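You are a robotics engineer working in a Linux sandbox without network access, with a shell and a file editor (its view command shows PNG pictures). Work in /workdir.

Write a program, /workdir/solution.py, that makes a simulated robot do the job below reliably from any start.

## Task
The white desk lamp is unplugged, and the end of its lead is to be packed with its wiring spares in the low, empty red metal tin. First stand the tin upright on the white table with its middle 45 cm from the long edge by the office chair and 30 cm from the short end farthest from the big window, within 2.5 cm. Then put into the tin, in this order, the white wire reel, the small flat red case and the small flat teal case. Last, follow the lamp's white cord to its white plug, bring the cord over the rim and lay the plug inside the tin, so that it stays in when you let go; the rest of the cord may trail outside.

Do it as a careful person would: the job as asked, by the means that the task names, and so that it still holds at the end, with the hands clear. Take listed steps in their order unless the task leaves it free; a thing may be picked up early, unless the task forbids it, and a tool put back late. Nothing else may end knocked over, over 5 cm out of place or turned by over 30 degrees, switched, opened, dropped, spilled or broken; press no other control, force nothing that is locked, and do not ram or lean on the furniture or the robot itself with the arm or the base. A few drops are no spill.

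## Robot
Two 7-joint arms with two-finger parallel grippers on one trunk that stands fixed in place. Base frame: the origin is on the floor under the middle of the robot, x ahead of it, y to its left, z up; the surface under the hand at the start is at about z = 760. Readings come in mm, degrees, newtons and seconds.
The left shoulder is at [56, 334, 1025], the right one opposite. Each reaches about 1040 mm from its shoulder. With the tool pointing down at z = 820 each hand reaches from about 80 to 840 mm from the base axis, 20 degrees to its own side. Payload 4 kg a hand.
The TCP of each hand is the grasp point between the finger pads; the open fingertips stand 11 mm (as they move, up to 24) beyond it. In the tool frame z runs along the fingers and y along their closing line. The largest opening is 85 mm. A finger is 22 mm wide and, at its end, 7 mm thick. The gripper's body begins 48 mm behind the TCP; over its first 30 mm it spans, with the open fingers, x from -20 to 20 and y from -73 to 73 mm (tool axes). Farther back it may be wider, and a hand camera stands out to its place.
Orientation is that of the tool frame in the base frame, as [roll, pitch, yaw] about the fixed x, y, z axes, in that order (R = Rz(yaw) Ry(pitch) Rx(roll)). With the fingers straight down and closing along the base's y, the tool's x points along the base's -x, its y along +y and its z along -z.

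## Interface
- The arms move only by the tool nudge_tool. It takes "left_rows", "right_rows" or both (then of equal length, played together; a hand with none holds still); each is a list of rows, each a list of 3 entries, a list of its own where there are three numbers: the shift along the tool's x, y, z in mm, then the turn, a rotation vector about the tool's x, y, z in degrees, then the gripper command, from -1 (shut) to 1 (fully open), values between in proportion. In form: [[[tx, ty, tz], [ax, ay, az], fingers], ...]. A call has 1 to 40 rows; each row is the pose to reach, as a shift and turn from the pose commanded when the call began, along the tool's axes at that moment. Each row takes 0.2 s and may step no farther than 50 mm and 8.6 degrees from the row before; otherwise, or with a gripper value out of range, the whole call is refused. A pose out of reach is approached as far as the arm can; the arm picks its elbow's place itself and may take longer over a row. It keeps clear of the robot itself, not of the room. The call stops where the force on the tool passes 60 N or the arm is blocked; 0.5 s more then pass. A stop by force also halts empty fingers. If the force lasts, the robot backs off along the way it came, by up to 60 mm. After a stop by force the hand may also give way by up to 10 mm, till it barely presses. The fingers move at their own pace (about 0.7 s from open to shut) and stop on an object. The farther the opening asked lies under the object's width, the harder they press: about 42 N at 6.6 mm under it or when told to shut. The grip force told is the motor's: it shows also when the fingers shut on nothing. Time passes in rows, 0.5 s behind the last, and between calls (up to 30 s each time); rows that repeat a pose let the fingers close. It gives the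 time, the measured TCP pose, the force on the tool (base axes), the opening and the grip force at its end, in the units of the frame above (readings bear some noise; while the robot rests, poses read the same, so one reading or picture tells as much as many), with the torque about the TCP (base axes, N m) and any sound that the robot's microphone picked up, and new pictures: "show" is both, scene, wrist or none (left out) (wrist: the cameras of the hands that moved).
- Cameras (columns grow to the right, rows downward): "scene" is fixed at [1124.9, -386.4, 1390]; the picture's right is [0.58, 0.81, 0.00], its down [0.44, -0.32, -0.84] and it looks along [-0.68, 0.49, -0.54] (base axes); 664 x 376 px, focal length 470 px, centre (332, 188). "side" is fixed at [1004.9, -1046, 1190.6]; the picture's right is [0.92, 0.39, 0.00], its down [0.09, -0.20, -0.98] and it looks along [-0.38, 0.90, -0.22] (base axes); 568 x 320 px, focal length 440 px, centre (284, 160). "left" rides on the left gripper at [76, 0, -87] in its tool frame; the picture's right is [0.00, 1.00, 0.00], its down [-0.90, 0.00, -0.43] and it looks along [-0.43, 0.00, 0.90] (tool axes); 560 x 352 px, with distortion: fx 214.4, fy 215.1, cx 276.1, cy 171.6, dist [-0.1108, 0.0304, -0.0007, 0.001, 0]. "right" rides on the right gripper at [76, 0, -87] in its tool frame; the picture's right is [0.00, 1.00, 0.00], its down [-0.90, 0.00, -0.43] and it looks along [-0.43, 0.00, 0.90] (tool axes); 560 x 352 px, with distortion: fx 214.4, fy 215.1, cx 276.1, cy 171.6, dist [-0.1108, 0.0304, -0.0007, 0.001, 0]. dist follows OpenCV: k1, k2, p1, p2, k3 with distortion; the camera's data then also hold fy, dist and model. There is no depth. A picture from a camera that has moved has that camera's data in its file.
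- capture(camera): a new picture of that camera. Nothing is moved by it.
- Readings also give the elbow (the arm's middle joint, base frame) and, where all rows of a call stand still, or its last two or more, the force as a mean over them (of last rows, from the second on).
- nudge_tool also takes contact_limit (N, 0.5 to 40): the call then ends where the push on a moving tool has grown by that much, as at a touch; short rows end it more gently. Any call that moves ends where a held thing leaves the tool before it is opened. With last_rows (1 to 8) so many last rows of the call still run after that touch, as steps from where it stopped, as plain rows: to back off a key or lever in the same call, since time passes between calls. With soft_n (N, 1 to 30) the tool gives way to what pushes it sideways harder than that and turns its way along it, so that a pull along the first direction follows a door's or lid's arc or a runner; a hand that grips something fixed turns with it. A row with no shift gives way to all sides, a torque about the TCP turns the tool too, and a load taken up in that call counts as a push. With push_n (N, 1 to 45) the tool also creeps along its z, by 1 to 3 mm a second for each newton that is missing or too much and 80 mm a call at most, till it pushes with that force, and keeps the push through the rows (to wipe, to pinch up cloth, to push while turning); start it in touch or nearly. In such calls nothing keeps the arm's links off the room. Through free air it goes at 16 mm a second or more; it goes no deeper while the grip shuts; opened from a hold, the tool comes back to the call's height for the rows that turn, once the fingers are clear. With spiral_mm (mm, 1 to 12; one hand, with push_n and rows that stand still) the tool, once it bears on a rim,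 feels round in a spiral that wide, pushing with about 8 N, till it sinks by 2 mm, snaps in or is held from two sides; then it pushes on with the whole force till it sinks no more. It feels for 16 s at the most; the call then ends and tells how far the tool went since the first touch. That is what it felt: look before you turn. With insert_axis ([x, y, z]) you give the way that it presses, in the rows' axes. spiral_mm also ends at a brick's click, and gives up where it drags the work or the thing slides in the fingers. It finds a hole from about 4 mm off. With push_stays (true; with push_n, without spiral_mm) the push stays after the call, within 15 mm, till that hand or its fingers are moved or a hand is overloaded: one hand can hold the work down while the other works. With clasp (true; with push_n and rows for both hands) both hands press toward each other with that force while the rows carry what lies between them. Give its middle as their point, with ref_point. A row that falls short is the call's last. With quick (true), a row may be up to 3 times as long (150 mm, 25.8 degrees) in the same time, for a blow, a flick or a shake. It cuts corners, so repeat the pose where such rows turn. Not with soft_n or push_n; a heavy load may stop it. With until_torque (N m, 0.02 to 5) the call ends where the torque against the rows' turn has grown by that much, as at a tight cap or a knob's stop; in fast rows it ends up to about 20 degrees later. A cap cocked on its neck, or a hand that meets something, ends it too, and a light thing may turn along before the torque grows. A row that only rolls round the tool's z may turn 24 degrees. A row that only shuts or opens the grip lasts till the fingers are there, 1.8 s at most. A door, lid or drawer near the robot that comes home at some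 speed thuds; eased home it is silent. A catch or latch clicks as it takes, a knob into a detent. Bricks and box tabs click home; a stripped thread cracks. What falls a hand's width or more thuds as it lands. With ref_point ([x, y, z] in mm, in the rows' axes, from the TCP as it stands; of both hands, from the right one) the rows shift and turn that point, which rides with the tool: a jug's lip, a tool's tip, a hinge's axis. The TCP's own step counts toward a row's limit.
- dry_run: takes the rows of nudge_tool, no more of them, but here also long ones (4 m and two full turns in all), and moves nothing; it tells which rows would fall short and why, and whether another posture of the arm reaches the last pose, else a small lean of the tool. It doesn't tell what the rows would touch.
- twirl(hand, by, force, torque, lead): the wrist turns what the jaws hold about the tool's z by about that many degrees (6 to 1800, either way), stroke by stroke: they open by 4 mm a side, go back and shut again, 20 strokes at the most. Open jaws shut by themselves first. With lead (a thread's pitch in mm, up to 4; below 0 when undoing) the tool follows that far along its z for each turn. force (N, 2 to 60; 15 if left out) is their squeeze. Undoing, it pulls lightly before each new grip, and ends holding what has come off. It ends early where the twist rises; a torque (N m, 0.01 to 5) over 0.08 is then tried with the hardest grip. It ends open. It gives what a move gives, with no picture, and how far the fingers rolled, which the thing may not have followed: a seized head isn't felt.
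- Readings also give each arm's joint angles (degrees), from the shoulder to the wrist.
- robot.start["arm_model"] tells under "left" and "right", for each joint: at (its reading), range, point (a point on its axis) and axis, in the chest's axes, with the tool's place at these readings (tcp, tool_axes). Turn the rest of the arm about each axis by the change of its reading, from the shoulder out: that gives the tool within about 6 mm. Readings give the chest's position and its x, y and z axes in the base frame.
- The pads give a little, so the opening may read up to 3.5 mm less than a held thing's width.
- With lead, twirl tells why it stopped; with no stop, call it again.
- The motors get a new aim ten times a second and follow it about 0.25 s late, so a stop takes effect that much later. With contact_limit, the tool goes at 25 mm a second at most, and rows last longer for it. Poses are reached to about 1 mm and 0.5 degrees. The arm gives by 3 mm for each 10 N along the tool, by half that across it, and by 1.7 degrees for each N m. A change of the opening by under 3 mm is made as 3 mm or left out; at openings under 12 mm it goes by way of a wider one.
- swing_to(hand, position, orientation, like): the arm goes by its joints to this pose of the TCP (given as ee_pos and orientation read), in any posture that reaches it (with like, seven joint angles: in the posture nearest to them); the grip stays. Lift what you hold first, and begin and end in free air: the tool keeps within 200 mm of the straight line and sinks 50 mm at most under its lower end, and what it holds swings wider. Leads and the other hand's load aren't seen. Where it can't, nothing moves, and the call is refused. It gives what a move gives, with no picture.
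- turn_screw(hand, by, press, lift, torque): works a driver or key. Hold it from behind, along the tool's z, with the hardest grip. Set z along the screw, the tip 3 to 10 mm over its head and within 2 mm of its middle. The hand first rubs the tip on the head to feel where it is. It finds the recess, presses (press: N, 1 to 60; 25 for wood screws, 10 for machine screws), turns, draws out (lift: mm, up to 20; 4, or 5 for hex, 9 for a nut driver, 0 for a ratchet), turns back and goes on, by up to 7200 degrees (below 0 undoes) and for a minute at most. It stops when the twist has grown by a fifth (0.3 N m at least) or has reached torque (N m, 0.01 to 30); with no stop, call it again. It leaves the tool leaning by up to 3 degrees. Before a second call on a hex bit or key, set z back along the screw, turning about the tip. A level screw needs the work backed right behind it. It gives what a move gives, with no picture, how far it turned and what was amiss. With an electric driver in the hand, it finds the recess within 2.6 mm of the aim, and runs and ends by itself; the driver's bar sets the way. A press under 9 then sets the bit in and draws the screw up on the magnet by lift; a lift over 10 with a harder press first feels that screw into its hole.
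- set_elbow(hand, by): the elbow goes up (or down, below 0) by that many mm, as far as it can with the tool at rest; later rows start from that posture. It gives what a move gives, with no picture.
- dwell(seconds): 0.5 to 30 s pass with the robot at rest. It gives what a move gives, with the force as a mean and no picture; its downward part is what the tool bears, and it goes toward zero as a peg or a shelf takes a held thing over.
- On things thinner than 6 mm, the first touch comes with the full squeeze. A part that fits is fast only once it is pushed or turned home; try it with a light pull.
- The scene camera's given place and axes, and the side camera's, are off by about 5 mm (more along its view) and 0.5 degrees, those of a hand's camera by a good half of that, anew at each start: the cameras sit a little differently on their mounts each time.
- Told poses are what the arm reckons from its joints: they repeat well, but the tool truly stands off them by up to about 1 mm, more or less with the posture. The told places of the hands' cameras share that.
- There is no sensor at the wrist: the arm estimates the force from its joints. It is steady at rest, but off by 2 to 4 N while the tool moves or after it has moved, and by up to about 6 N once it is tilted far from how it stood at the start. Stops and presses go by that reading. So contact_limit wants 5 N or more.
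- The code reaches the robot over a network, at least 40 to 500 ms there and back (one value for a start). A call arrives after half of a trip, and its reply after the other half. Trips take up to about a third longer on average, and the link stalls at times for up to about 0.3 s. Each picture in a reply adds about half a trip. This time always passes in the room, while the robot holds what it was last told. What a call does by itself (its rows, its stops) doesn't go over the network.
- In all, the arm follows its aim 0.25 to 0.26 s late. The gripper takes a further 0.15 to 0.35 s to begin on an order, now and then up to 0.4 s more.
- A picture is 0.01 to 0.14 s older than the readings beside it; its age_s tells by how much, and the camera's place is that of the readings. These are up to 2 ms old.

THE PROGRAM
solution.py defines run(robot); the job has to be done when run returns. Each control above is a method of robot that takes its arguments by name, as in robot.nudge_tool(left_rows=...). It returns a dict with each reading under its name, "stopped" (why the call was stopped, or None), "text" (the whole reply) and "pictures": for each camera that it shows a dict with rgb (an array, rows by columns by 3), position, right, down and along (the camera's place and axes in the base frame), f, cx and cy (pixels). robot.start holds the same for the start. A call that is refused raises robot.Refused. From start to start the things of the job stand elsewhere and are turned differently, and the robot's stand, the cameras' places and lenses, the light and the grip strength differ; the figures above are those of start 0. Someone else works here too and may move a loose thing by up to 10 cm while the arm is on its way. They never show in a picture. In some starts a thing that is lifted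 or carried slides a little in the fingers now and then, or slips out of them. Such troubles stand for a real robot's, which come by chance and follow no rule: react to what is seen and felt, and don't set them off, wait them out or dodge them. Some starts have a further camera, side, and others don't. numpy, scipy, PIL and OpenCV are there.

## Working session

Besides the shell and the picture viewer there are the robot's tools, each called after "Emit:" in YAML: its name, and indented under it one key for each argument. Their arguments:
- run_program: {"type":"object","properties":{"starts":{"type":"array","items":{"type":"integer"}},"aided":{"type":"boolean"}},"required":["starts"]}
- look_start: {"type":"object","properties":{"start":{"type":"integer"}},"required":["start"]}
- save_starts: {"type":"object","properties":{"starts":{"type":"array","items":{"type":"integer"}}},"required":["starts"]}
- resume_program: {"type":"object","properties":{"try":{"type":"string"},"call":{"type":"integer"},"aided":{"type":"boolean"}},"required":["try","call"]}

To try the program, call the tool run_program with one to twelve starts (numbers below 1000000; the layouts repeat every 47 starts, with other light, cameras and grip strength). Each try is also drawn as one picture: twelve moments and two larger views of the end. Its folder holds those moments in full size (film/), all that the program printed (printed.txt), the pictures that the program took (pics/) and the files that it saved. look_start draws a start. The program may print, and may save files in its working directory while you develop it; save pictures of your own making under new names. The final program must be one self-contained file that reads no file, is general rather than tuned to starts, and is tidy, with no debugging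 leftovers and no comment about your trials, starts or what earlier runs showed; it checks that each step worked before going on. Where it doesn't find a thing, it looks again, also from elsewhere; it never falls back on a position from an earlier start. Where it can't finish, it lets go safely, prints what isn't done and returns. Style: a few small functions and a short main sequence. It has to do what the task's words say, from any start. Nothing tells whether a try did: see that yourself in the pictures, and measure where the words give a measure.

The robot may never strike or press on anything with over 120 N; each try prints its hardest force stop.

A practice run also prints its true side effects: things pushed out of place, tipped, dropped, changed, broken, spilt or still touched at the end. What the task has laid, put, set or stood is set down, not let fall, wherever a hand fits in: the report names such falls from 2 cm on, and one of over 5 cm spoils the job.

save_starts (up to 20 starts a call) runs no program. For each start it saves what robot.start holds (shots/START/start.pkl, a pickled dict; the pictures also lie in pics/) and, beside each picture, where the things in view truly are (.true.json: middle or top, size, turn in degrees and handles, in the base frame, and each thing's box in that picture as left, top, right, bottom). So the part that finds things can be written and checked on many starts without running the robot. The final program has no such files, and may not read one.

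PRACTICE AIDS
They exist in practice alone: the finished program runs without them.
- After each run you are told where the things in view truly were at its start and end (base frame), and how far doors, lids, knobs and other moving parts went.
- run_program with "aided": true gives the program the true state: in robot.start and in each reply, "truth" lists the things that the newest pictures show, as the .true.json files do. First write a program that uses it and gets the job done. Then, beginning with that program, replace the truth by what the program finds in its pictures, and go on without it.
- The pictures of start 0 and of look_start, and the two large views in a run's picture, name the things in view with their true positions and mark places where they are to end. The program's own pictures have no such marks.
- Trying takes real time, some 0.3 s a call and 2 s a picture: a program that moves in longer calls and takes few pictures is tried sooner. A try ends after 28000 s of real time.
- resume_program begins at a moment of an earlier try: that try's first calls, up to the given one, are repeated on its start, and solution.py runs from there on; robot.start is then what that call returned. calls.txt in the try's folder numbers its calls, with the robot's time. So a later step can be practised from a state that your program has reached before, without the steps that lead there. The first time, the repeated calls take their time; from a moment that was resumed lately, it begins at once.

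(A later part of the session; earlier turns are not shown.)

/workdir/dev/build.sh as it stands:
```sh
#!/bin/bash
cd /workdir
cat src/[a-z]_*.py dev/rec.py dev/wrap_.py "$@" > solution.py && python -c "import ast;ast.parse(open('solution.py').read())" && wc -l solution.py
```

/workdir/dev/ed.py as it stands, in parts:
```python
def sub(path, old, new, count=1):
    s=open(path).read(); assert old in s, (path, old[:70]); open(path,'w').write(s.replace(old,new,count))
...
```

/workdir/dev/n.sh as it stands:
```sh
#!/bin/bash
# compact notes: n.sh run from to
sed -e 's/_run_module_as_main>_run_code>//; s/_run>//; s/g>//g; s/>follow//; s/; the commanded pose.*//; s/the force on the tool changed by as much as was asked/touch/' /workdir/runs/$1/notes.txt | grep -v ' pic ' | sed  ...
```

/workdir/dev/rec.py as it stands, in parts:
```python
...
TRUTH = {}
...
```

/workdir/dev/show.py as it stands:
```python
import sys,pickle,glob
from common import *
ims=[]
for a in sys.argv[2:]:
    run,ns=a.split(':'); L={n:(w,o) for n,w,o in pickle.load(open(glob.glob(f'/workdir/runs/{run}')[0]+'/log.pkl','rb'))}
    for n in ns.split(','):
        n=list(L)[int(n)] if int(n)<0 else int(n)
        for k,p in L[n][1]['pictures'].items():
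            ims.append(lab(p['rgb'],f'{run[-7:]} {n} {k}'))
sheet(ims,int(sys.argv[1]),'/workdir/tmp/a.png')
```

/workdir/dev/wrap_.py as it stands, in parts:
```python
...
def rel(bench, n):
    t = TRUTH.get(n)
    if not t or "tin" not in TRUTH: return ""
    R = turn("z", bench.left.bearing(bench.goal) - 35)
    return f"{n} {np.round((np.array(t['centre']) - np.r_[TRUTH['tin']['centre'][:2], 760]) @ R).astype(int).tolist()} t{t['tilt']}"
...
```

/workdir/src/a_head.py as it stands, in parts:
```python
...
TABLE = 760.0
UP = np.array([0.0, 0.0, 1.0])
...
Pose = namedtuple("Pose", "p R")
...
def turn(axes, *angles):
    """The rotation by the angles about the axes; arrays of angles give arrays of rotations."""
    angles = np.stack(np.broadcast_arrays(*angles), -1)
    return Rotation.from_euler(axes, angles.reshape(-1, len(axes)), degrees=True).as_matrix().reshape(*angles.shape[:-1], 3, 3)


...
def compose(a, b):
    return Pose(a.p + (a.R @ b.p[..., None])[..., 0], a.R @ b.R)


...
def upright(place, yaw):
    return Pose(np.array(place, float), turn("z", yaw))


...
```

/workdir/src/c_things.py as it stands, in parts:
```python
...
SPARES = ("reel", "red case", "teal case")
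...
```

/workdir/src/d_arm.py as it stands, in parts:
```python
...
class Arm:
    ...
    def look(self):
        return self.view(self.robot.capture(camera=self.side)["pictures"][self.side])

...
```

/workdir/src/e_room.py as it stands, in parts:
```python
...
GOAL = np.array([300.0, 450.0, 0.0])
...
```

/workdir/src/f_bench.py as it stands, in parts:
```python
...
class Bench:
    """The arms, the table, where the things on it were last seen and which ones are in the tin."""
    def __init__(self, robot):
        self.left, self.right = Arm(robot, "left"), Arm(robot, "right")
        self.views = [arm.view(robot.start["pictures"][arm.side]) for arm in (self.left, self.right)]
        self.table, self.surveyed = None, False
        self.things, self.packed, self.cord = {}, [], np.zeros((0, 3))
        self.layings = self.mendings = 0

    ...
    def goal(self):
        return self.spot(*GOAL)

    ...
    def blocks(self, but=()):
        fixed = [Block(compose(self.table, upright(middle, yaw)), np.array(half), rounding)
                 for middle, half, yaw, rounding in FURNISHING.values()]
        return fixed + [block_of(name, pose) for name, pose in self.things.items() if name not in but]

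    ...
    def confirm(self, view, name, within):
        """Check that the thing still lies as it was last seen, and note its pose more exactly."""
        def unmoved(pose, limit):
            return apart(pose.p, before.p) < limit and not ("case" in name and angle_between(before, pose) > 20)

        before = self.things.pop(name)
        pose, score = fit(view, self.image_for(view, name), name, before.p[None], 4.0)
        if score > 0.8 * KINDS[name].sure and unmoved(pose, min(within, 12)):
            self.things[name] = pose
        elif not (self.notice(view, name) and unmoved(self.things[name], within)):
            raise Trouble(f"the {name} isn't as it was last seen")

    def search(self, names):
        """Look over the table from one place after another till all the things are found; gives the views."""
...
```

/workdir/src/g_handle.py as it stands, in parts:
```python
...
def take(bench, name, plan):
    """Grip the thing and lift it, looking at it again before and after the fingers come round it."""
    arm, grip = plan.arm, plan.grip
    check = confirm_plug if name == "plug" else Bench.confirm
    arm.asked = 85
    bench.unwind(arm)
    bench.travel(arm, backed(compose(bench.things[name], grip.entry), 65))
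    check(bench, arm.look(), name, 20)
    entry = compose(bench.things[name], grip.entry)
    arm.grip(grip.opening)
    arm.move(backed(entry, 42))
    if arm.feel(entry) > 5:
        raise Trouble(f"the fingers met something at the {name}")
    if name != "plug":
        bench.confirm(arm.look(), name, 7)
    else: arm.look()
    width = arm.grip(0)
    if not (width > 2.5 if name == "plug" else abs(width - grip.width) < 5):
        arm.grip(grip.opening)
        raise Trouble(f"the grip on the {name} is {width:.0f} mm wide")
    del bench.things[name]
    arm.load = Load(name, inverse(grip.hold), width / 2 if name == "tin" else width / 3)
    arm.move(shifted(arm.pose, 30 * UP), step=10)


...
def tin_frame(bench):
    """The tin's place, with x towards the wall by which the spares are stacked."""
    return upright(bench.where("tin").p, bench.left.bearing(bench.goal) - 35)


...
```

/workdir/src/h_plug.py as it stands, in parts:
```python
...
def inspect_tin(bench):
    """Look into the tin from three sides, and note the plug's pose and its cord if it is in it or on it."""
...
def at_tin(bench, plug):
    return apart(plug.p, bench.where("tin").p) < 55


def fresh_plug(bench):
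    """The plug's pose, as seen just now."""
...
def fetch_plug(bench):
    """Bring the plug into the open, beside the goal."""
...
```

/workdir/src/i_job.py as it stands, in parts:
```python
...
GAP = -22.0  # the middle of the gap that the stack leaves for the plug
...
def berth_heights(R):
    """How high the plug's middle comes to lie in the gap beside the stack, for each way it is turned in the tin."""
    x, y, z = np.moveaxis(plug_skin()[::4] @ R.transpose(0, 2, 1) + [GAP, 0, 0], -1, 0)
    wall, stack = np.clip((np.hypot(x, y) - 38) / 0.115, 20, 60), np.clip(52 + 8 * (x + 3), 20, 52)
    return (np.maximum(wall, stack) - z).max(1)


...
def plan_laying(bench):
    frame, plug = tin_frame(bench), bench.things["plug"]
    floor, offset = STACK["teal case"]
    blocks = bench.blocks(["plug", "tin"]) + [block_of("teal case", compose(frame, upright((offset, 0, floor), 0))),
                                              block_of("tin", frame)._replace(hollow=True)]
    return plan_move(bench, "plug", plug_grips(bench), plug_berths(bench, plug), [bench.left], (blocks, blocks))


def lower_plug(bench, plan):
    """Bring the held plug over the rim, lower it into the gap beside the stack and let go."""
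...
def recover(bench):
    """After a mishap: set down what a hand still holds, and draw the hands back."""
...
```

View /workdir/tmp/a.png

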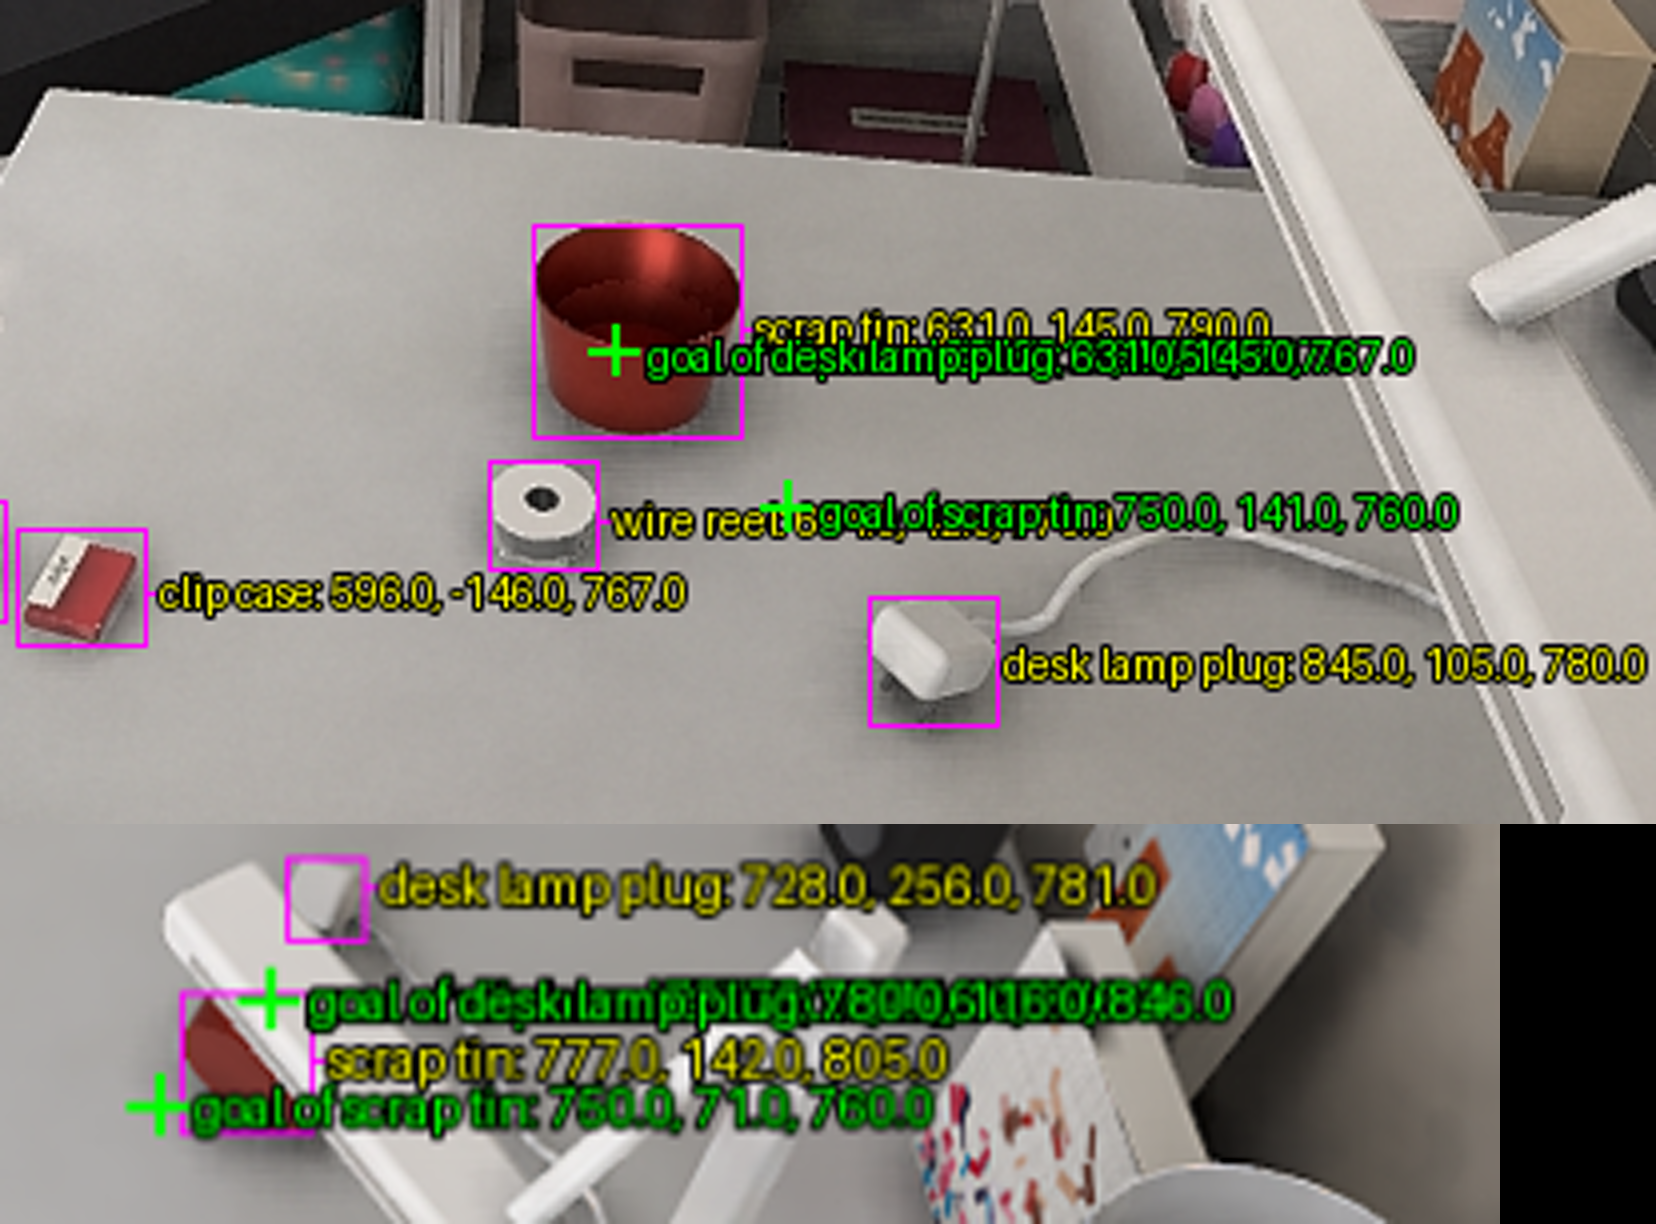

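```bash
cd /workdir/dev; cat > lay.py <<'E'
import sys,glob,re
for pat in sys.argv[1:]:
  for d in sorted(glob.glob('/workdir/runs/'+pat)):
    plan=short=None; pl=''
    for l in open(d+'/notes.txt'):
        if l.startswith('   plug [') : pl=re.sub(r'.*boot','boot',l.split('score')[0]).strip(); pl=' '.join(str(round(float(x))) if re.match(r'-?[\d.]+$',x) else '' for x in pl.split()[:6]).split()
        if 'BERTH' in l: plan=l
        m=re.match(r'short ([\d.]+) predicted ([\d.]+)',l)
        if m: short=m.groups()
        if l.startswith('   plug in tin') and short:
            m=re.search(r"'mark', (-?[\d.]+)\) (\w+).*BERTH yaw (\S+) dip (\S+) roll (\S+) tilt (\S+).*strain (\d+)",plan)
            v=[float(x) for x in re.findall(r'-?\d+\.\d*',l)]
            import numpy as np
            print(d[-11:].replace('_start',' '),str(pl).replace("'",""),m.group(2)[:4],'berth',*m.groups()[2:5],'str',m.group(7),'| pred %.0f stop %.0f'%(float(short[1]),max(float(short[1])-4,48)+float(short[0])),'| mid %.0f,%.0f,%.0f'%tuple(v[:3]),'yaw %.0f dip %.0f up %.1f'%(np.degrees(np.arctan2(v[7],v[6])),np.degrees(np.arcsin(np.clip(v[8],-1,1))),v[11]), 'sc',round(v[12]))
            short=None; pl=''
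E
python lay.py '01[3456]*'
```

```text
013 50 [-100, 46, 0] side berth -75 60 -0 str 24 | pred 54 stop 71 | mid -24,-9,52 yaw -76 dip 37 up 0.8 sc 236
013 56 [94, -8, -5] side berth 90 15 0 str 53 | pred 52 stop 58 | mid -22,1,51 yaw 90 dip 17 up 0.9 sc 264
013 57 [-13, -28, 1] side berth -15 -15 -0 str 15 | pred 63 stop 71 | mid -21,-13,73 yaw -6 dip 0 up 0.6 sc 230
013 57  side berth 0 15 180 str 55 | pred 59 stop 69 | mid -8,-17,61 yaw 29 dip -0 up 0.9 sc 257
013 58 [14, -9, 0] side berth 90 15 0 str 45 | pred 52 stop 59 | mid -20,12,50 yaw 58 dip 17 up 0.9 sc 262
013 61 [-114, 46, 0] face berth -112 90 90 str 45 | pred 52 stop 59 | mid -14,8,56 yaw -90 dip 90 up 0.1 sc 263
013 62 [-103, -12, 0] side berth 0 15 0 str 62 | pred 59 stop 63 | mid -21,2,54 yaw 6 dip 12 up 0.9 sc 267
013 63 [6, -4, 1] side berth 90 15 0 str 58 | pred 52 stop 58 | mid -28,2,73 yaw 72 dip 12 up -0.8 sc 263
013 64 [108, -22, 7] side berth 90 15 0 str 57 | pred 52 stop 70 | mid -18,-20,51 yaw 143 dip 6 up 0.8 sc 262
014 47 [133, -12, -50] side berth 90 15 0 str 64 | pred 52 stop 72 | mid -19,7,60 yaw 90 dip -6 up 1.0 sc 200
014 47  side berth 90 15 0 str 20 | pred 52 stop 68 | mid -21,2,55 yaw 84 dip -0 up 1.0 sc 202
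014 48 [192, -4, 64] face berth -135 15 90 str 33 | pred 63 stop 75 | mid -16,3,63 yaw -135 dip 12 up 0.7 sc 210
014 48 [189, -4, 61] face berth 180 0 75 str 46 | pred 64 stop 75 | mid -13,-2,62 yaw -143 dip 6 up 0.7 sc 208
014 49 [46, 4, 1] side berth 90 15 0 str 12 | pred 52 stop 67 | mid -20,6,53 yaw 73 dip 0 up 1.0 sc 185
014 51 [57, 9, 0] side berth 90 15 0 str 10 | pred 52 stop 57 | mid -20,9,51 yaw 72 dip 6 up 1.0 sc 215
014 52 [60, 2, 1] side berth 90 15 0 str 18 | pred 52 stop 62 | mid -20,-9,50 yaw 114 dip 12 up 1.0 sc 198
014 53 [43, 5, 0] side berth 90 15 0 str 11 | pred 52 stop 64 | mid -20,8,54 yaw 61 dip -0 up 1.0 sc 214
014 64 [108, -23, 7] side berth 90 15 0 str 57 | pred 52 stop 68 | mid -24,-13,58 yaw 143 dip 12 up 0.9 sc 208
014 66 [15, -4, -2] side berth 90 15 0 str 51 | pred 52 stop 69 | mid -19,4,56 yaw 53 dip 0 up 1.0 sc 219
015 20 [180, 0, 66] face berth 180 0 75 str 43 | pred 64 stop 71 | mid -23,-4,66 yaw 167 dip -24 up 0.5 sc 177
015 20  face berth 165 0 75 str 29 | pred 66 stop 75 | mid -23,-3,65 yaw 174 dip -30 up 0.4 sc 188
015 21 [125, -19, 0] side berth 90 15 0 str 85 | pred 52 stop 69 | mid -18,2,58 yaw 108 dip -0 up 1.0 sc 187
015 22 [153, -17, 2] side berth 180 0 0 str 18 | pred 62 stop 68 | mid -16,8,53 yaw 156 dip -17 up 1.0 sc 192
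015 23 [188, -27, -4] side berth 180 0 0 str 59 | pred 62 stop 64 | mid -21,3,53 yaw 169 dip -12 up 1.0 sc 204
015 24 [-121, -18, 0] side berth -15 -0 15 str 66 | pred 62 stop 78 | mid -16,9,56 yaw -29 dip 6 up 1.0 sc 183
015 25 [-70, -12, 0] slee berth -0 30 -15 str 54 | pred 60 stop 64 | mid -17,8,54 yaw 6 dip 17 up 1.0 sc 200
015 26 [105, -22, 8] side berth 90 15 0 str 66 | pred 52 stop 67 | mid -17,-4,58 yaw 127 dip -6 up 1.0 sc 207
015 26  end berth 120 -0 30 str 20 | pred 64 stop 73 | mid -22,-2,60 yaw 127 dip -12 up 0.9 sc 200
015 27 [124, -27, 0] side berth 90 15 0 str 80 | pred 52 stop 60 | mid -22,-6,51 yaw 108 dip 6 up 0.9 sc 191
016 28 [-3, -8, 0] side berth 0 15 0 str 42 | pred 59 stop 62 | mid -19,-8,53 yaw 13 dip 17 up 1.0 sc 210
016 29 [214, 30, 33] side berth -75 45 0 str 34 | pred 57 stop 75 | mid -22,-5,55 yaw -84 dip 17 up 0.9 sc 181
016 30 [-103, 44, 1] side berth -75 60 -0 str 30 | pred 54 stop 70 | mid -21,-7,60 yaw -90 dip 64 up 0.4 sc 165
016 30  side berth -75 60 -0 str 15 | pred 54 stop 74 | mid -22,-5,60 yaw -67 dip 37 up 0.7 sc 158
016 30  slee berth -75 45 -15 str 11 | pred 58 stop 69 | mid -22,-9,59 yaw -90 dip 44 up 0.7 sc 177
016 31 [-8, -24, -2] side berth -0 -15 0 str 15 | pred 63 stop 76 | mid -24,2,74 yaw 13 dip -24 up 0.7 sc 181
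016 31  side berth 0 0 0 str 44 | pred 61 stop 74 | mid -14,4,74 yaw 13 dip -17 up 0.7 sc 198
016 31 [-21, 45, -1] side berth -0 15 0 str 31 | pred 59 stop 62 | mid -6,-6,64 yaw 18 dip -0 up 1.0 sc 203
016 32 [-64, -25, 0] side berth -15 -15 -0 str 13 | pred 63 stop 70 | mid -15,6,71 yaw -18 dip -24 up 0.8 sc 170
016 33 [132, -25, 1] side berth 180 15 -0 str 43 | pred 57 stop 65 | mid -21,-4,56 yaw 180 dip 6 up 0.9 sc 194
016 34 [-79, 41, 5] side berth -0 75 0 str 46 | pred 60 stop 64 | mid -18,6,57 yaw -135 dip 90 up -0.1 sc 125
016 35 [114, -16, 0] side berth 150 -0 -15 str 23 | pred 61 stop 67 | mid -20,-1,63 yaw 153 dip 24 up 0.9 sc 192
016 35  side berth 180 15 -0 str 27 | pred 57 stop 71 | mid -28,2,57 yaw 162 dip 24 up 0.9 sc 185
```

```bash
cd /workdir/dev; python - <<'E'
from ed import *
sub(F,'''        self.things, self.packed, self.cord = {}, [], np.zeros((0, 3))''','''        self.things, self.lost, self.packed, self.cord = {}, {}, [], np.zeros((0, 3))''')
sub(F,'''for name, pose in self.things.items() if name not in but]''','''for name, pose in (self.lost | self.things).items() if name not in but]''')
sub(F,'''        before = self.things.pop(name)
''','''        before = self.lost[name] = self.things.pop(name)
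''')
sub(G,'''    del bench.things[name]
''','''    del bench.things[name]
    bench.lost.pop(name, None)
''')
E
python --version; ./n.sh 016_start31 | grep -n '>> lay_plug' ; grep -E 'pic.*(inspect_plug|inspect_tin)' ../runs/016_start31/notes.txt | cut -c1-90 | tr '\n' ';' | sed 's/_run_module_as_main>//g; s/pic ..left..//g'; cat ed.py; grep -E 'pic.*(inspect_plug|inspect_tin)' ../runs/013_start57/notes.txt | cut -c1-90 | tr '\n' ';' | sed 's/_run_module_as_main>//g; s/pic ..left..//g'
```

```text
Python 3.13.15
166:>> lay_plug
192:>> lay_plug
244:>> lay_plug
292:>> lay_plug
323:>> lay_plug
346:>> lay_plug
130  attempt>g>lay_plug>fresh_plug>inspect_plug>look_at>look;134  attempt>g>lay_plug>fresh_plug>inspect_plug>look_at>look;140  attempt>g>lay_plug>fresh_plug>inspect_plug>look_at>look;163  fresh_plug>where>g>find_plug>inspect_plug>look_at>look;165  fresh_plug>where>g>find_plug>inspect_plug>look_at>look;169  fresh_plug>where>g>find_plug>inspect_plug>look_at>look;192  lay_plug>g>inspect_tin>g>check_tin>look_at>look;196  attempt>g>lay_plug>g>inspect_tin>look_at>look;201  attempt>g>lay_plug>g>inspect_tin>look_at>look;205  fresh_plug>g>inspect_tin>g>check_tin>look_at>look;209  g>lay_plug>fresh_plug>g>inspect_tin>look_at>look;214  g>lay_plug>fresh_plug>g>inspect_tin>look_at>look;235  lay_plug>g>inspect_tin>g>check_tin>look_at>look;239  attempt>g>lay_plug>g>inspect_tin>look_at>look;244  attempt>g>lay_plug>g>inspect_tin>look_at>look;248  fresh_plug>g>inspect_tin>g>check_tin>look_at>look;252  g>lay_plug>fresh_plug>g>inspect_tin>look_at>look;257  g>lay_plug>fresh_plug>g>inspect_tin>look_at>look;273  attempt>g>lay_plug>fresh_plug>inspect_plug>look_at>look;278  attempt>g>lay_plug>fresh_plug>inspect_plug>look_at>look;283  attempt>g>lay_plug>fresh_plug>inspect_plug>look_at>look;295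  fresh_plug>g>inspect_tin>g>check_tin>look_at>look;299  g>lay_plug>fresh_plug>g>inspect_tin>look_at>look;304  g>lay_plug>fresh_plug>g>inspect_tin>look_at>look;317  fresh_plug>where>g>find_plug>inspect_plug>look_at>look;322  fresh_plug>where>g>find_plug>inspect_plug>look_at>look;328  fresh_plug>where>g>find_plug>inspect_plug>look_at>look;349  lay_plug>g>inspect_tin>g>check_tin>look_at>look;353  attempt>g>lay_plug>g>inspect_tin>look_at>look;358  attempt>g>lay_plug>g>inspect_tin>look_at>look;def sub(path, old, new, count=1):
    s=open(path).read(); assert old in s, (path, old[:70]); open(path,'w').write(s.replace(old,new,count))
def cut(path, start, end, new):
    s=open(path).read(); a=s.index(start); b=s.index(end,a) if end else len(s); open(path,'w').write(s[:a]+new+s[b:])
A,B,C,P,D,R,F,G,H,J=['/workdir/src/'+n+'.py' for n in 'a_head b_view c_things c_zplug d_arm e_room f_bench g_handle h_plug i_job'.split()]
102  attempt>g>lay_plug>fresh_plug>inspect_plug>look_at>look;106  attempt>g>lay_plug>fresh_plug>inspect_plug>look_at>look;113  attempt>g>lay_plug>fresh_plug>inspect_plug>look_at>look;134  lay_plug>g>inspect_tin>g>check_tin>look_at>look;137  attempt>g>lay_plug>g>inspect_tin>look_at>look;142  attempt>g>lay_plug>g>inspect_tin>look_at>look;146  fresh_plug>g>inspect_tin>g>check_tin>look_at>look;150  g>lay_plug>fresh_plug>g>inspect_tin>look_at>look;155  g>lay_plug>fresh_plug>g>inspect_tin>look_at>look;177  lay_plug>g>inspect_tin>g>check_tin>look_at>look;182  attempt>g>lay_plug>g>inspect_tin>look_at>look;187  attempt>g>lay_plug>g>inspect_tin>look_at>look;
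```

```bash
cd /workdir; cat > dev/res4.py <<'E'
TOPS = [(1082, -474), (1153, -403), (1117, -438), (1117, -367), (1082, -403), (1153, -474)]
def make_bench(robot):
    bench = Bench.__new__(Bench)
    bench.left, bench.right = Arm(robot, "left"), Arm(robot, "right")
    bench.things, bench.lost, bench.packed, bench.cord, bench.layings, bench.mendings, bench.surveyed = {}, {}, list(SPARES), np.zeros((0, 3)), 0, 0, True
    bench.tried = []
    bench.left.look(); robot.capture(camera="scene")
    R = turn("z", -45); tin = np.r_[TRUTH["tin"]["centre"][:2], TABLE]
    bench.table = Pose(tin - R @ GOAL, R); bench.things["tin"] = upright(tin, 0)
    bench.things["plug"] = upright(TRUTH["plug"]["centre"], 0)
    return bench
def tell(robot, bench, tag):
    print(tag, rel(bench, "plug"), "tin", np.round(np.array(TRUTH["tin"]["centre"][:2]) - bench.goal[:2]), "lamp", TRUTH.get("desk lamp", {}).get("yaw"))
def experiment(robot, berths):
    global plug_berths
    bench, every = make_bench(robot), plug_berths
    for yaw, dip, roll in berths:
        def narrow(bench, plug):
            R = turn("ZYX", *np.array(list(product((yaw,), (-dip,), (roll - 10, roll, roll + 10)))).T)
            h = np.maximum(berth_heights(R), [[56], [64]]).ravel(); R = np.tile(R, (2, 1, 1))
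            b = compose(tin_frame(bench), Pose((h[:, None] + 3) * UP + [GAP, 0, 0], R))
            return [(Pose(b.p[i], b.R[i]), h[i] - 50 + 5 * (i % 3 != 1)) for i in range(6)]
        try:
            recover(bench)
            plug = fresh_plug(bench)
            plug_berths = narrow
            plan = None if at_tin(bench, plug) else plan_laying(bench)
            if at_tin(bench, plug):
                fetch_plug(bench); fresh_plug(bench); plan = plan_laying(bench)
            if plan is None: print(yaw, dip, roll, "no plan"); continue
            take(bench, "plug", plan); lower_plug(bench, plan); inspect_tin(bench); robot.capture(camera="scene")
            tell(robot, bench, f"{yaw} {dip} {roll} mark {plan.mark:.0f}")
        except Trouble as t: print(yaw, dip, roll, t)
def RESUME(robot):
    experiment(robot, [(0, 30, 0), (-75, 30, 0), (0, 60, 0), (-105, 15, 0), (60, 30, 0), (-45, 60, 0)])
E
dev/build.sh dev/res4.py
```

```text
1488 solution.py
```

Emit:
resume_program:
  try: "016_start32"
  call: 162
  aided: true

```text
start 32: the program ran to its end; ended at 803 s after 249 calls; force stops 0; side effects: none; picture: runs/021_start32/film.png
truly, at the start (base frame, mm): scrap tin middle [661.0, 33.0, 790.0], turned 157.0 degrees; art table top top [1082.0, -474.0, 760.0], turned -45.0 degrees; wire reel middle [657.0, -347.0, 770.0], turned -141.0 degrees; clip case middle [310.0, -64.0, 767.0], turned 136.0 degrees; washer case middle [767.0, -87.0, 767.0], turned -91.0 degrees; desk lamp plug middle [842.0, 153.0, 779.0], turned 23.0 degrees
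truly, at the end (base frame, mm): scrap tin middle [790.0, 215.0, 795.0], turned -135.0 degrees; wire reel middle [611.0, -240.0, 770.0], turned -165.0 degrees; clip case middle [798.0, 220.0, 776.0], turned -93.0 degrees; washer case middle [803.0, 218.0, 790.0], turned -83.0 degrees; desk lamp plug middle [777.0, 212.0, 805.0], turned 5.0 degrees; desk lamp cord middle [837.0, 209.0, 778.0]; acrylic paint bottle middle [672.0, 559.0, 713.0], turned -58.0 degrees; desk lamp middle [1039.0, 76.0, 980.0], turned -12.0 degrees; acrylic paint bottle middle [640.0, 583.0, 713.0], turned -58.0 degrees; acrylic paint bottle middle [714.0, 587.0, 713.0], turned -74.0 degrees; small speaker middle [940.0, 530.0, 815.0], turned -35.0 degrees; acrylic paint bottle middle [608.0, 608.0, 713.0], turned -11.0 degrees; desk lamp switch middle [1040.0, 38.0, 784.0], slid to 0.0 (shut 0.0, open 16.0); acrylic paint bottle middle [643.0, 643.0, 713.0], turned -57.0 degrees; desk lamp head middle [980.0, -23.0, 1062.0], turned to -0.0 degrees (shut 0.0, open 70.0); box canvas middle [1124.0, 318.0, 860.0], turned -45.0 degrees
truly, parts that move: desk lamp head turns from 0 (shut) to 70 (open) degrees: -0 at the start, -0 to -0 on the way, -0 at the end; stapler arm turns from 0 (shut) to 9 (open) degrees: -0 at the start, -0 to -0 on the way, -0 at the end; desk lamp switch slides from 0 (shut) to 16 (open) mm: 0 at the start, 0 to 0 on the way, 0 at the end
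0 30 0 mark -8 plug [-6, -5, 58] t45 tin [0. 0.] lamp -15.0
-75 30 0 mark -18 plug [-11, -2, 46] t31 tin [ 0. 11.] lamp -15.0
0 60 0 the grip on the plug is 0 mm wide
-105 15 0 the fingers met something at the plug
60 30 0 the tin isn't as it was last seen
-45 60 0 no plan
```

Emit:
resume_program:
  try: "016_start31"
  call: 169
  aided: true

```text
start 31: the program ran to its end; ended at 621 s after 199 calls; force stops 0; side effects: desk lamp plug is still touched; picture: runs/022_start31/film.png
truly, at the start (base frame, mm): scrap tin middle [742.0, 336.0, 790.0], turned 89.0 degrees; art table top top [1153.0, -403.0, 760.0], turned -45.0 degrees; wire reel middle [747.0, -272.0, 770.0], turned -145.0 degrees; clip case middle [702.0, -112.0, 767.0], turned -7.0 degrees; washer case middle [815.0, -121.0, 767.0], turned -91.0 degrees; desk lamp plug middle [962.0, 111.0, 779.0], turned 24.0 degrees
truly, at the end (base frame, mm): scrap tin middle [822.0, 144.0, 790.0], turned 78.0 degrees; art table top top [1153.0, -403.0, 760.0], turned -45.0 degrees; wire reel middle [830.0, 135.0, 774.0], turned 150.0 degrees; clip case middle [831.0, 135.0, 791.0], turned -133.0 degrees; washer case middle [833.0, 133.0, 805.0], turned -130.0 degrees; desk lamp plug middle [812.0, 153.0, 853.0], turned 0.0 degrees; desk lamp cord middle [938.0, 183.0, 825.0]; desk lamp middle [1129.0, 141.0, 980.0], turned -26.0 degrees; desk lamp head middle [1048.0, 59.0, 1062.0], turned to -0.0 degrees (shut 0.0, open 70.0); desk lamp switch middle [1121.0, 103.0, 784.0], slid to 0.0 (shut 0.0, open 16.0); box canvas middle [1195.0, 389.0, 860.0], turned -45.0 degrees
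truly, parts that move: desk lamp head turns from 0 (shut) to 70 (open) degrees: -0 at the start, -0 to -0 on the way, -0 at the end; desk lamp switch slides from 0 (shut) to 16 (open) mm: 0 at the start, 0 to 0 on the way, 0 at the end; stapler arm turns from 0 (shut) to 9 (open) degrees: -0 at the start, -0 to -0 on the way, -0 at the end
0 30 0 no plan
-75 30 0 no plan
0 60 0 no plan
-105 15 0 mark -34 plug [-29, -3, 59] t13 tin [6. 0.] lamp -26.0
60 30 0 mark -19 plug [-24, 4, 65] t26 tin [3. 0.] lamp -26.0
-45 60 0 the tin isn't as it was last seen
```

```bash
cd /workdir/dev; ./n.sh 021_start32 | grep -vE 'look_at|fit tin|in tin:|^>> (check|plan)' | cut -c1-190 | sed -n '52,110p'; grep ' pic ' ../runs/021_start32/notes.txt | sed -E 's/ pic .*\] .*>([a-z_]+>[a-z_]+>[a-z_]+)$/ \1/' | sed 's/>look_at>look//' | tr '\n' ';' | cut -c1-1800
```

```text
100 RESUME>experiment>take>move l t 499.6 [706.2, 241.5, 834.5] [179.7, -46.6, 47.2] F [-0.6, -0.3, -1.2] w 60.0 0.1 [42, 55, 26, 84, 41, 37, -107] 1262  
101 RESUME>experiment>take>feel l t 502.2 [727.9, 263.7, 805.5] [179.7, -46.5, 47.3] F [-1.3, -0.6, -0.6] w 60.0 0.1 [38, 59, 25, 82, 43, 35, -108] 1239  
103 RESUME>experiment>take>grip l t 504.7 [727.3, 263.2, 806.2] [-179.7, -46.0, 46.8] F [-1.0, -0.7, -0.7] w 36.9 35.1 [37, 59, 24, 81, 42, 36, -107] 1241  
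104 RESUME>experiment>take>move l t 506.3 [727.5, 263.7, 835.7] [-179.8, -46.0, 46.8] F [0.2, -0.4, -1.8] w 36.9 35.5 [37, 56, 24, 81, 42, 38, -104] 1260  
105 RESUME>experiment>lower_plutravel>move l t 507.5 [726.2, 263.3, 899.8] [-179.9, -46.1, 47.2] F [1.0, -0.8, -3.1] w 36.9 35.5 [36, 49, 22, 80, 40, 44, -98] 1297  
106 RESUME>experiment>lower_plutravel>move l t 509.9 [738.7, 92.2, 888.6] [171.2, 6.3, 52.9] F [0.7, -0.1, -1.1] w 36.5 34.2 [13, 63, -10, 32, 0, 79, -70] 1218  
108 RESUME>experiment>lower_plumove l t 511.3 [737.2, 95.1, 885.0] [171.2, 6.2, 52.9] F [0.5, -0.4, -0.6] w 36.5 33.9 [13, 62, -10, 34, 0, 78, -70] 1220  
109 RESUME>experiment>lower_plufeel l t 513.9 [738.2, 93.4, 845.6] [171.2, 6.2, 53.4] F [-1.2, -0.5, 3.8] w 36.5 34.1 [12, 64, -10, 38, 0, 72, -70] 1210  
short 1.8 predicted 61.4
111 RESUME>experiment>lower_plumove l t 515.3 [738.2, 93.5, 845.7] [171.3, 6.2, 53.4] F [-0.8, -0.5, 2.2] w 36.5 34.6 [13, 64, -10, 38, 0, 72, -70] 1210  
112 RESUME>experiment>lower_plulet_go>grip l t 516.9 [738.1, 93.5, 845.7] [171.3, 6.2, 53.4] F [-1.3, 0.0, 1.3] w 45.2 0.2 [13, 64, -10, 38, 0, 72, -70] 1210  
113 RESUME>experiment>lower_plulet_go>move l t 518.8 [735.0, 103.6, 899.6] [171.2, 6.2, 53.4] F [-0.5, -0.6, -0.6] w 45.2 0.0 [12, 61, -10, 35, 0, 79, -70] 1231  
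>> inspect_tin
   plug in tin [-12.8  -2.   46.3] body [-17.4  -2.7  54.6] cord [ 0.4 -0.9  0.2] top [-0.5 -0.1  0.9] 177.2
>> inspect_tin
   plug in tin [-11.2  -5.6  47.8] body [-14.8  -3.7  56.4] cord [ 0.3 -0.9  0.3] top [-0.4  0.2  0.9] 182.6
>> fetch_plug
   plan ('left', 60, 9.5, [138.0, 601.0, 32.0], 'mark', -51.0) side askew 0 tip -5,-4 tilt 9 lean 8 twist 81 gap -1 strain 5
143 fetch_plutake>travel>move l t 582.7 [734.0, 148.6, 899.1] [-179.9, -60.4, -75.4] F [-2.3, -1.7, -2.6] w 85.1 0.0 [-16, 61, -18, 68, -54, 58, 116] 1233  
144 fetch_plutake>travel>move l t 586.3 [729.0, 121.2, 901.1] [-179.9, -24.9, -17.5] F [0.1, -0.4, -1.3] w 85.1 0.2 [40, 49, 45, 75, -48, 48, 32] 1295  
145 RESUME>experiment>fetch_plutake>travel>raise_elbow l t 588.2 [729.2, 120.8, 901.6] [-180.0, -25.1, -17.7] F [-1.0, -0.5, -1.0] w 85.1 0.0 [28, 45, 20, 74, -24, 39, 17] 1323  
146 fetch_plutake>travel>move l t 592.2 [725.0, 86.5, 908.5] [172.1, -3.4, 61.2] F [-1.0, 1.2, -0.2] w 85.1 0.1 [33, 59, 40, 42, -33, 78, -69] 1236  
confirm_plug 2.6 [-0.4  2.2  0. ]
148 RESUME>experiment>fetch_plutake>grip l t 594.2 [724.8, 86.7, 908.1] [172.2, -3.4, 61.2] F [-1.6, 0.6, 0.0] w 60.4 0.0 [33, 59, 40, 42, -33, 78, -69] 1237  
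149 experiment>fetch_plutake>move l t 595.4 [728.0, 87.6, 884.4] [171.6, -3.3, 61.2] F [0.1, -0.3, -0.4] w 60.4 0.0 [33, 60, 39, 45, -33, 74, -68] 1231  
150 experiment>fetch_plutake>feel l t 598.1 [734.5, 86.6, 842.9] [172.0, -3.5, 60.7] F [-0.7, 0.1, -0.1] w 60.4 0.0 [33, 64, 40, 45, -36, 71, -66] 1207  
152 RESUME>experiment>fetch_plutake>grip l t 600.5 [737.4, 85.2, 855.2] [171.0, -3.5, 60.6] F [0.8, -0.9, 12.2] w 0.0 26.2 [33, 63, 40, 45, -36, 71, -66] 1213  
153 RESUME>experiment>fetch_plutake>grip l t 603.5 [737.6, 85.2, 856.7] [171.0, -3.5, 60.6] F [0.2, -0.7, -0.9] w 60.0 0.1 [33, 63, 40, 45, -36, 72, -66] 1214  
>> inspect_tin
   plug in tin [-10.8  -6.5  42.6] body [-17.6  -6.   49.2] cord [ 0.2 -0.9  0.3] top [-0.7  0.1  0.7] 176.9
>> fetch_plug
   plan ('left', 72, 16.5, [142.0, 602.0, 32.0], 'mark', -59.2) side askew 0 tip -5,0 tilt 16 lean 16 twist 100 gap 4 strain 5
168 fetch_plutake>travel>move l t 639.7 [741.5, 148.0, 899.4] [-179.5, -60.4, -75.4] F [-3.2, -1.2, -1.8] w 85.1 0.2 [-14, 61, -14, 66, -58, 61, 117] 1233  
169 fetch_plutake>travel>move l t 642.6 [731.9, 122.3, 899.6] [-180.0, -25.0, -17.4] F [-1.0, 0.6, -1.7] w 85.1 0.0 [40, 50, 47, 75, -51, 48, 33] 1290  
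170 RESUME>experiment>fetch_plutake>travel>raise_elbow l t 645.0 [731.4, 122.6, 900.0] [-180.0, -25.0, -17.5] F [-1.0, -1.1, -1.5] w 85.1 0.1 [23, 44, 12, 74, -14, 38, 10] 1325  
171 fetch_plutake>travel>move l t 649.0 [721.8, 97.4, 900.0] [164.4, 4.7, 79.9] F [-0.7, -1.4, -1.0] w 85.1 0.0 [33, 52, 34, 61, -34, 60, -80] 1284  
172 fetch_plutake>travel>move l t 649.9 [721.4, 96.2, 894.8] [164.3, 4.7, 79.8] F [-1.1, -1.0, -1.0] w 85.1 0.1 [33, 52, 33, 61, -34, 59, -80] 1282  
confirm_plug 2.6 [-0.2  0.9  0. ]
174 RESUME>experiment>fetch_plutake>grip l t 652.0 [721.4, 96.4, 893.8] [164.4, 4.6, 79.8] F [-1.0, -0.9, -0.9] w 72.6 0.2 [33, 52, 33, 61, -34, 59, -80] 1282  
175 experiment>fetch_plutake>move l t 652.9 [727.5, 94.2, 873.3] [163.9, 4.3, 80.3] F [-0.6, -0.2, -1.0] w 72.6 0.7 [33, 54, 33, 62, -35, 56, -80] 1271  
176 experiment>fetch_plutake>feel l t 655.5 [737.5, 88.7, 831.9] [164.7, 4.8, 79.8] F [-1.1, -0.3, 1.4] w 73.0 1.4 [31, 58, 31, 60, -36, 55, -80] 1244  
178 RESUME>experiment>fetch_plutake>grip l t 661.9 [737.5, 89.0, 831.4] [164.5, 4.8, 79.7] F [-0.6, -0.7, 1.4] w 46.0 35.6 [31, 58, 31, 60, -36, 54, -79] 1245  
179 experiment>fetch_plutake>move l t 663.5 [738.3, 88.6, 860.4] [164.5, 4.7, 79.7] F [-1.1, -0.6, -3.6] w 45.2 35.5 [31, 56, 32, 58, -35, 58, -81] 1256  
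180 fetch_pluset_down>travel>move l t 664.7 [738.0, 89.4, 899.7] [164.4, 4.7, 79.6] F [0.7, -0.5, -4.0] w 45.2 35.6 [31, 54, 33, 55, -34, 62, -82] 1270  
181 fetch_pluset_down>travel>move l t 666.7 [739.4, 287.8, 849.2] [163.9, 4.6, 43.8] F [1.2, -3.1, -2.2] w 44.5 35.8 [4, 56, 18, 57, -34, 66, -25] 1259  
182 fetch_pluset_down>travel>move l t 667.7 [739.3, 290.8, 841.1] [163.9, 4.4, 43.8] F [0.8, -3.0, -2.2] w 44.5 35.9 [4, 56, 18, 58, -34, 64, -24] 1256  
183 experiment>fetch_pluset_down>feel l t 669.4 [739.3, 290.9, 834.1] [163.9, 4.2, 43.7] F [-0.1, -2.0, -0.8] w 44.5 35.4 [4, 57, 18, 58, -34, 64, -24] 1254 stopped in row 5 (left hand): tou
184 experiment>fetch_pluset_down>let_go>grip l t 671.1 [738.2, 291.6, 834.1] [164.8, 4.3, 44.3] F [-0.9, -1.3, -0.7] w 63.1 0.0 [4, 57, 18, 58, -34, 64, -25] 1253  
185 fetch_pluset_down>let_go>move l t 673.1 [730.5, 304.9, 887.4] [164.8, 4.2, 44.4] F [-1.2, -1.0, -1.1] w 63.1 0.0 [3, 53, 19, 56, -32, 69, -26] 1278  
   plug [139.6 585.5  39. ] boot -134.7 pitch 15.7 roll 4.2 up 1.0 score 226.8 err [  2.8   3.5 -11.1] -16.5 tilt 48
   plan ('left', 60, 7.2, [277.0, 469.0, 67.0], 'mark', -0.6) side askew 0 tip -5,-4 tilt 9 lean 4 twist 7 gap 30 BERTH yaw -105 dip 15 roll 0 tilt 9 lean 0 twist 38 strain 11
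198 RESUME>experiment>take>travel>move l t 701.7 [715.0, 283.9, 890.3] [175.8, -8.2, 2.3] F [-0.1, -1.5, -0.4] w 85.1 0.2 [18, 51, 35, 62, -34, 67, 14] 1286  
confirm_plug 2.4 [-3.8  1.7  0. ]
200 RESUME>experiment>take>grip l t 703.8 [714.2, 283.7, 889.3] [176.0, -8.5, 2.1] F [0.1, -0.7, -0.9] w 60.0 0.0 [18, 51, 35, 63, -34, 66, 15] 1287  
201 RESUME>experiment>take>move l t 705.5 [717.3, 281.7, 867.0] [175.7, -8.1, 2.2] F [0.4, -0.3, -1.2] w 60.0 0.0 [17, 53, 34, 63, -34, 64, 15] 1276  
202 RESUME>experiment>take>feel l t 708.0 [722.3, 280.0, 839.1] [175.8, -8.1, 2.1] F [-0.6, 0.2, 0.6] w 60.4 0.5 [17, 55, 33, 64, -35, 62, 15] 1263 stopped in row 9 (left hand): touch
   plug [140.4 585.8  42.4] boot 223.2 pitch 21.2 roll 13.4 up 0.9 score 232.0 err [ 2.8  1.6 -7.2] -14.5 tilt 48
   plan ('left', 72, 20.7, [277.0, 469.0, 72.0], 'mark', -21.8) side askew 33 tip 0,0 tilt 6 lean -6 twist 140 gap 30 BERTH yaw 60 dip 30 roll -0 tilt 6 lean 0 twist 23 strain 152
215 RESUME>experiment>take>travel>move l t 739.4 [729.2, 285.1, 899.2] [-174.5, -1.3, -144.2] F [0.0, -1.6, -1.5] w 85.1 0.2 [-3, 56, -12, 44, 5, 78, 139] 1258  
0 pic ['left'] _run_module_as_main>_run_code;1 experiment>make_bench>look;2 pic ['scene'] _run_module_as_main>_run_code>RESUME>experiment>make_bench;7 inspect_plug;12 inspect_plug;17 inspect_plug;19 experiment>take>look;23 experiment>take>look;29 experiment>lower_plug>look;32 experiment>lower_plug>look;38 check_tin;42 inspect_tin;49 inspect_tin;50 pic ['scene'] _run_module_as_main>_run_code>RESUME>experiment;52 check_tin;56 inspect_tin;63 inspect_tin;69 fetch_plug>take>look;73 fetch_plug>take>look;83 inspect_plug;88 inspect_plug;93 inspect_plug;98 experiment>take>look;102 experiment>take>look;107 experiment>lower_plug>look;110 experiment>lower_plug>look;116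 check_tin;120 inspect_tin;127 inspect_tin;128 pic ['scene'] _run_module_as_main>_run_code>RESUME>experiment;131 check_tin;135 inspect_tin;142 inspect_tin;147 fetch_plug>take>look;151 fetch_plug>take>look;157 check_tin;160 inspect_tin;167 inspect_tin;173 fetch_plug>take>look;177 fetch_plug>take>look;187 inspect_plug;192 inspect_plug;197 inspect_plug;199 experiment>take>look;205 inspect_plug;209 inspect_plug;214 inspect_plug;217 experiment>take>look;221 experiment>take>look;227 experiment>lower_plug>look;236 search;239 inspect_plug;244 inspect_plug;249 inspect_plug;
```

```bash
cd /workdir/dev; ./n.sh 022_start31 | tail -6 | cut -c1-200; python show.py 3 022_start31:-1 021_start32:227,151,177,110,116;  for d in ../runs/01[3456]*; do grep -A1 -E 'pic.*lower_plug>look' $d/notes.txt | grep 'fit tin' | awk '{printf "%s ", $4}'; done
```

```text
195 RESUME>experiment>lower_plutravel>move l t 614.2 [805.0, 322.0, 850.4] [-142.1, 13.7, -36.3] F [2.0, -2.3, -1.1] w 39.6 37.9 [19, 72, 14, 31, 28, 76, 19] 1155  
196 RESUME>experiment>lower_plutravel>move l t 618.0 [807.3, 166.4, 900.3] [-170.0, -60.3, -93.6] F [1.3, -0.6, -1.2] w 38.1 33.0 [-16, 83, -54, 24, -8, 77, 96] 1083  
197 RESUME>experiment>lower_plutravel>raise_elbow l t 620.2 [806.7, 166.4, 899.2] [-170.4, -60.3, -93.3] F [2.4, 0.1, -1.0] w 38.1 32.8 [-14, 80, -34, 24, -28, 79, 101] 1100  
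198 RESUME>experiment>lower_plutravel>move l t 621.0 [807.7, 167.7, 881.1] [-169.4, -60.0, -94.6] F [0.3, 0.0, 0.2] w 38.1 33.0 [-12, 80, -22, 24, -39, 80, 105] 1097  
   fit tin 1 20 [821.1 143.8] err [-0.9 -0.2] -0.0
   fit tin 2 18 [828.6 146.6] err [6.6 2.6] -0.0
96 105 108 104 103 99 94 94 110 93 106 109 104 92 93 110 106 106 107 104 102 94 100 101 92 115 65 94 109 90 102 106 106 119 90 80 96 102 56 103 101 94 102 
```

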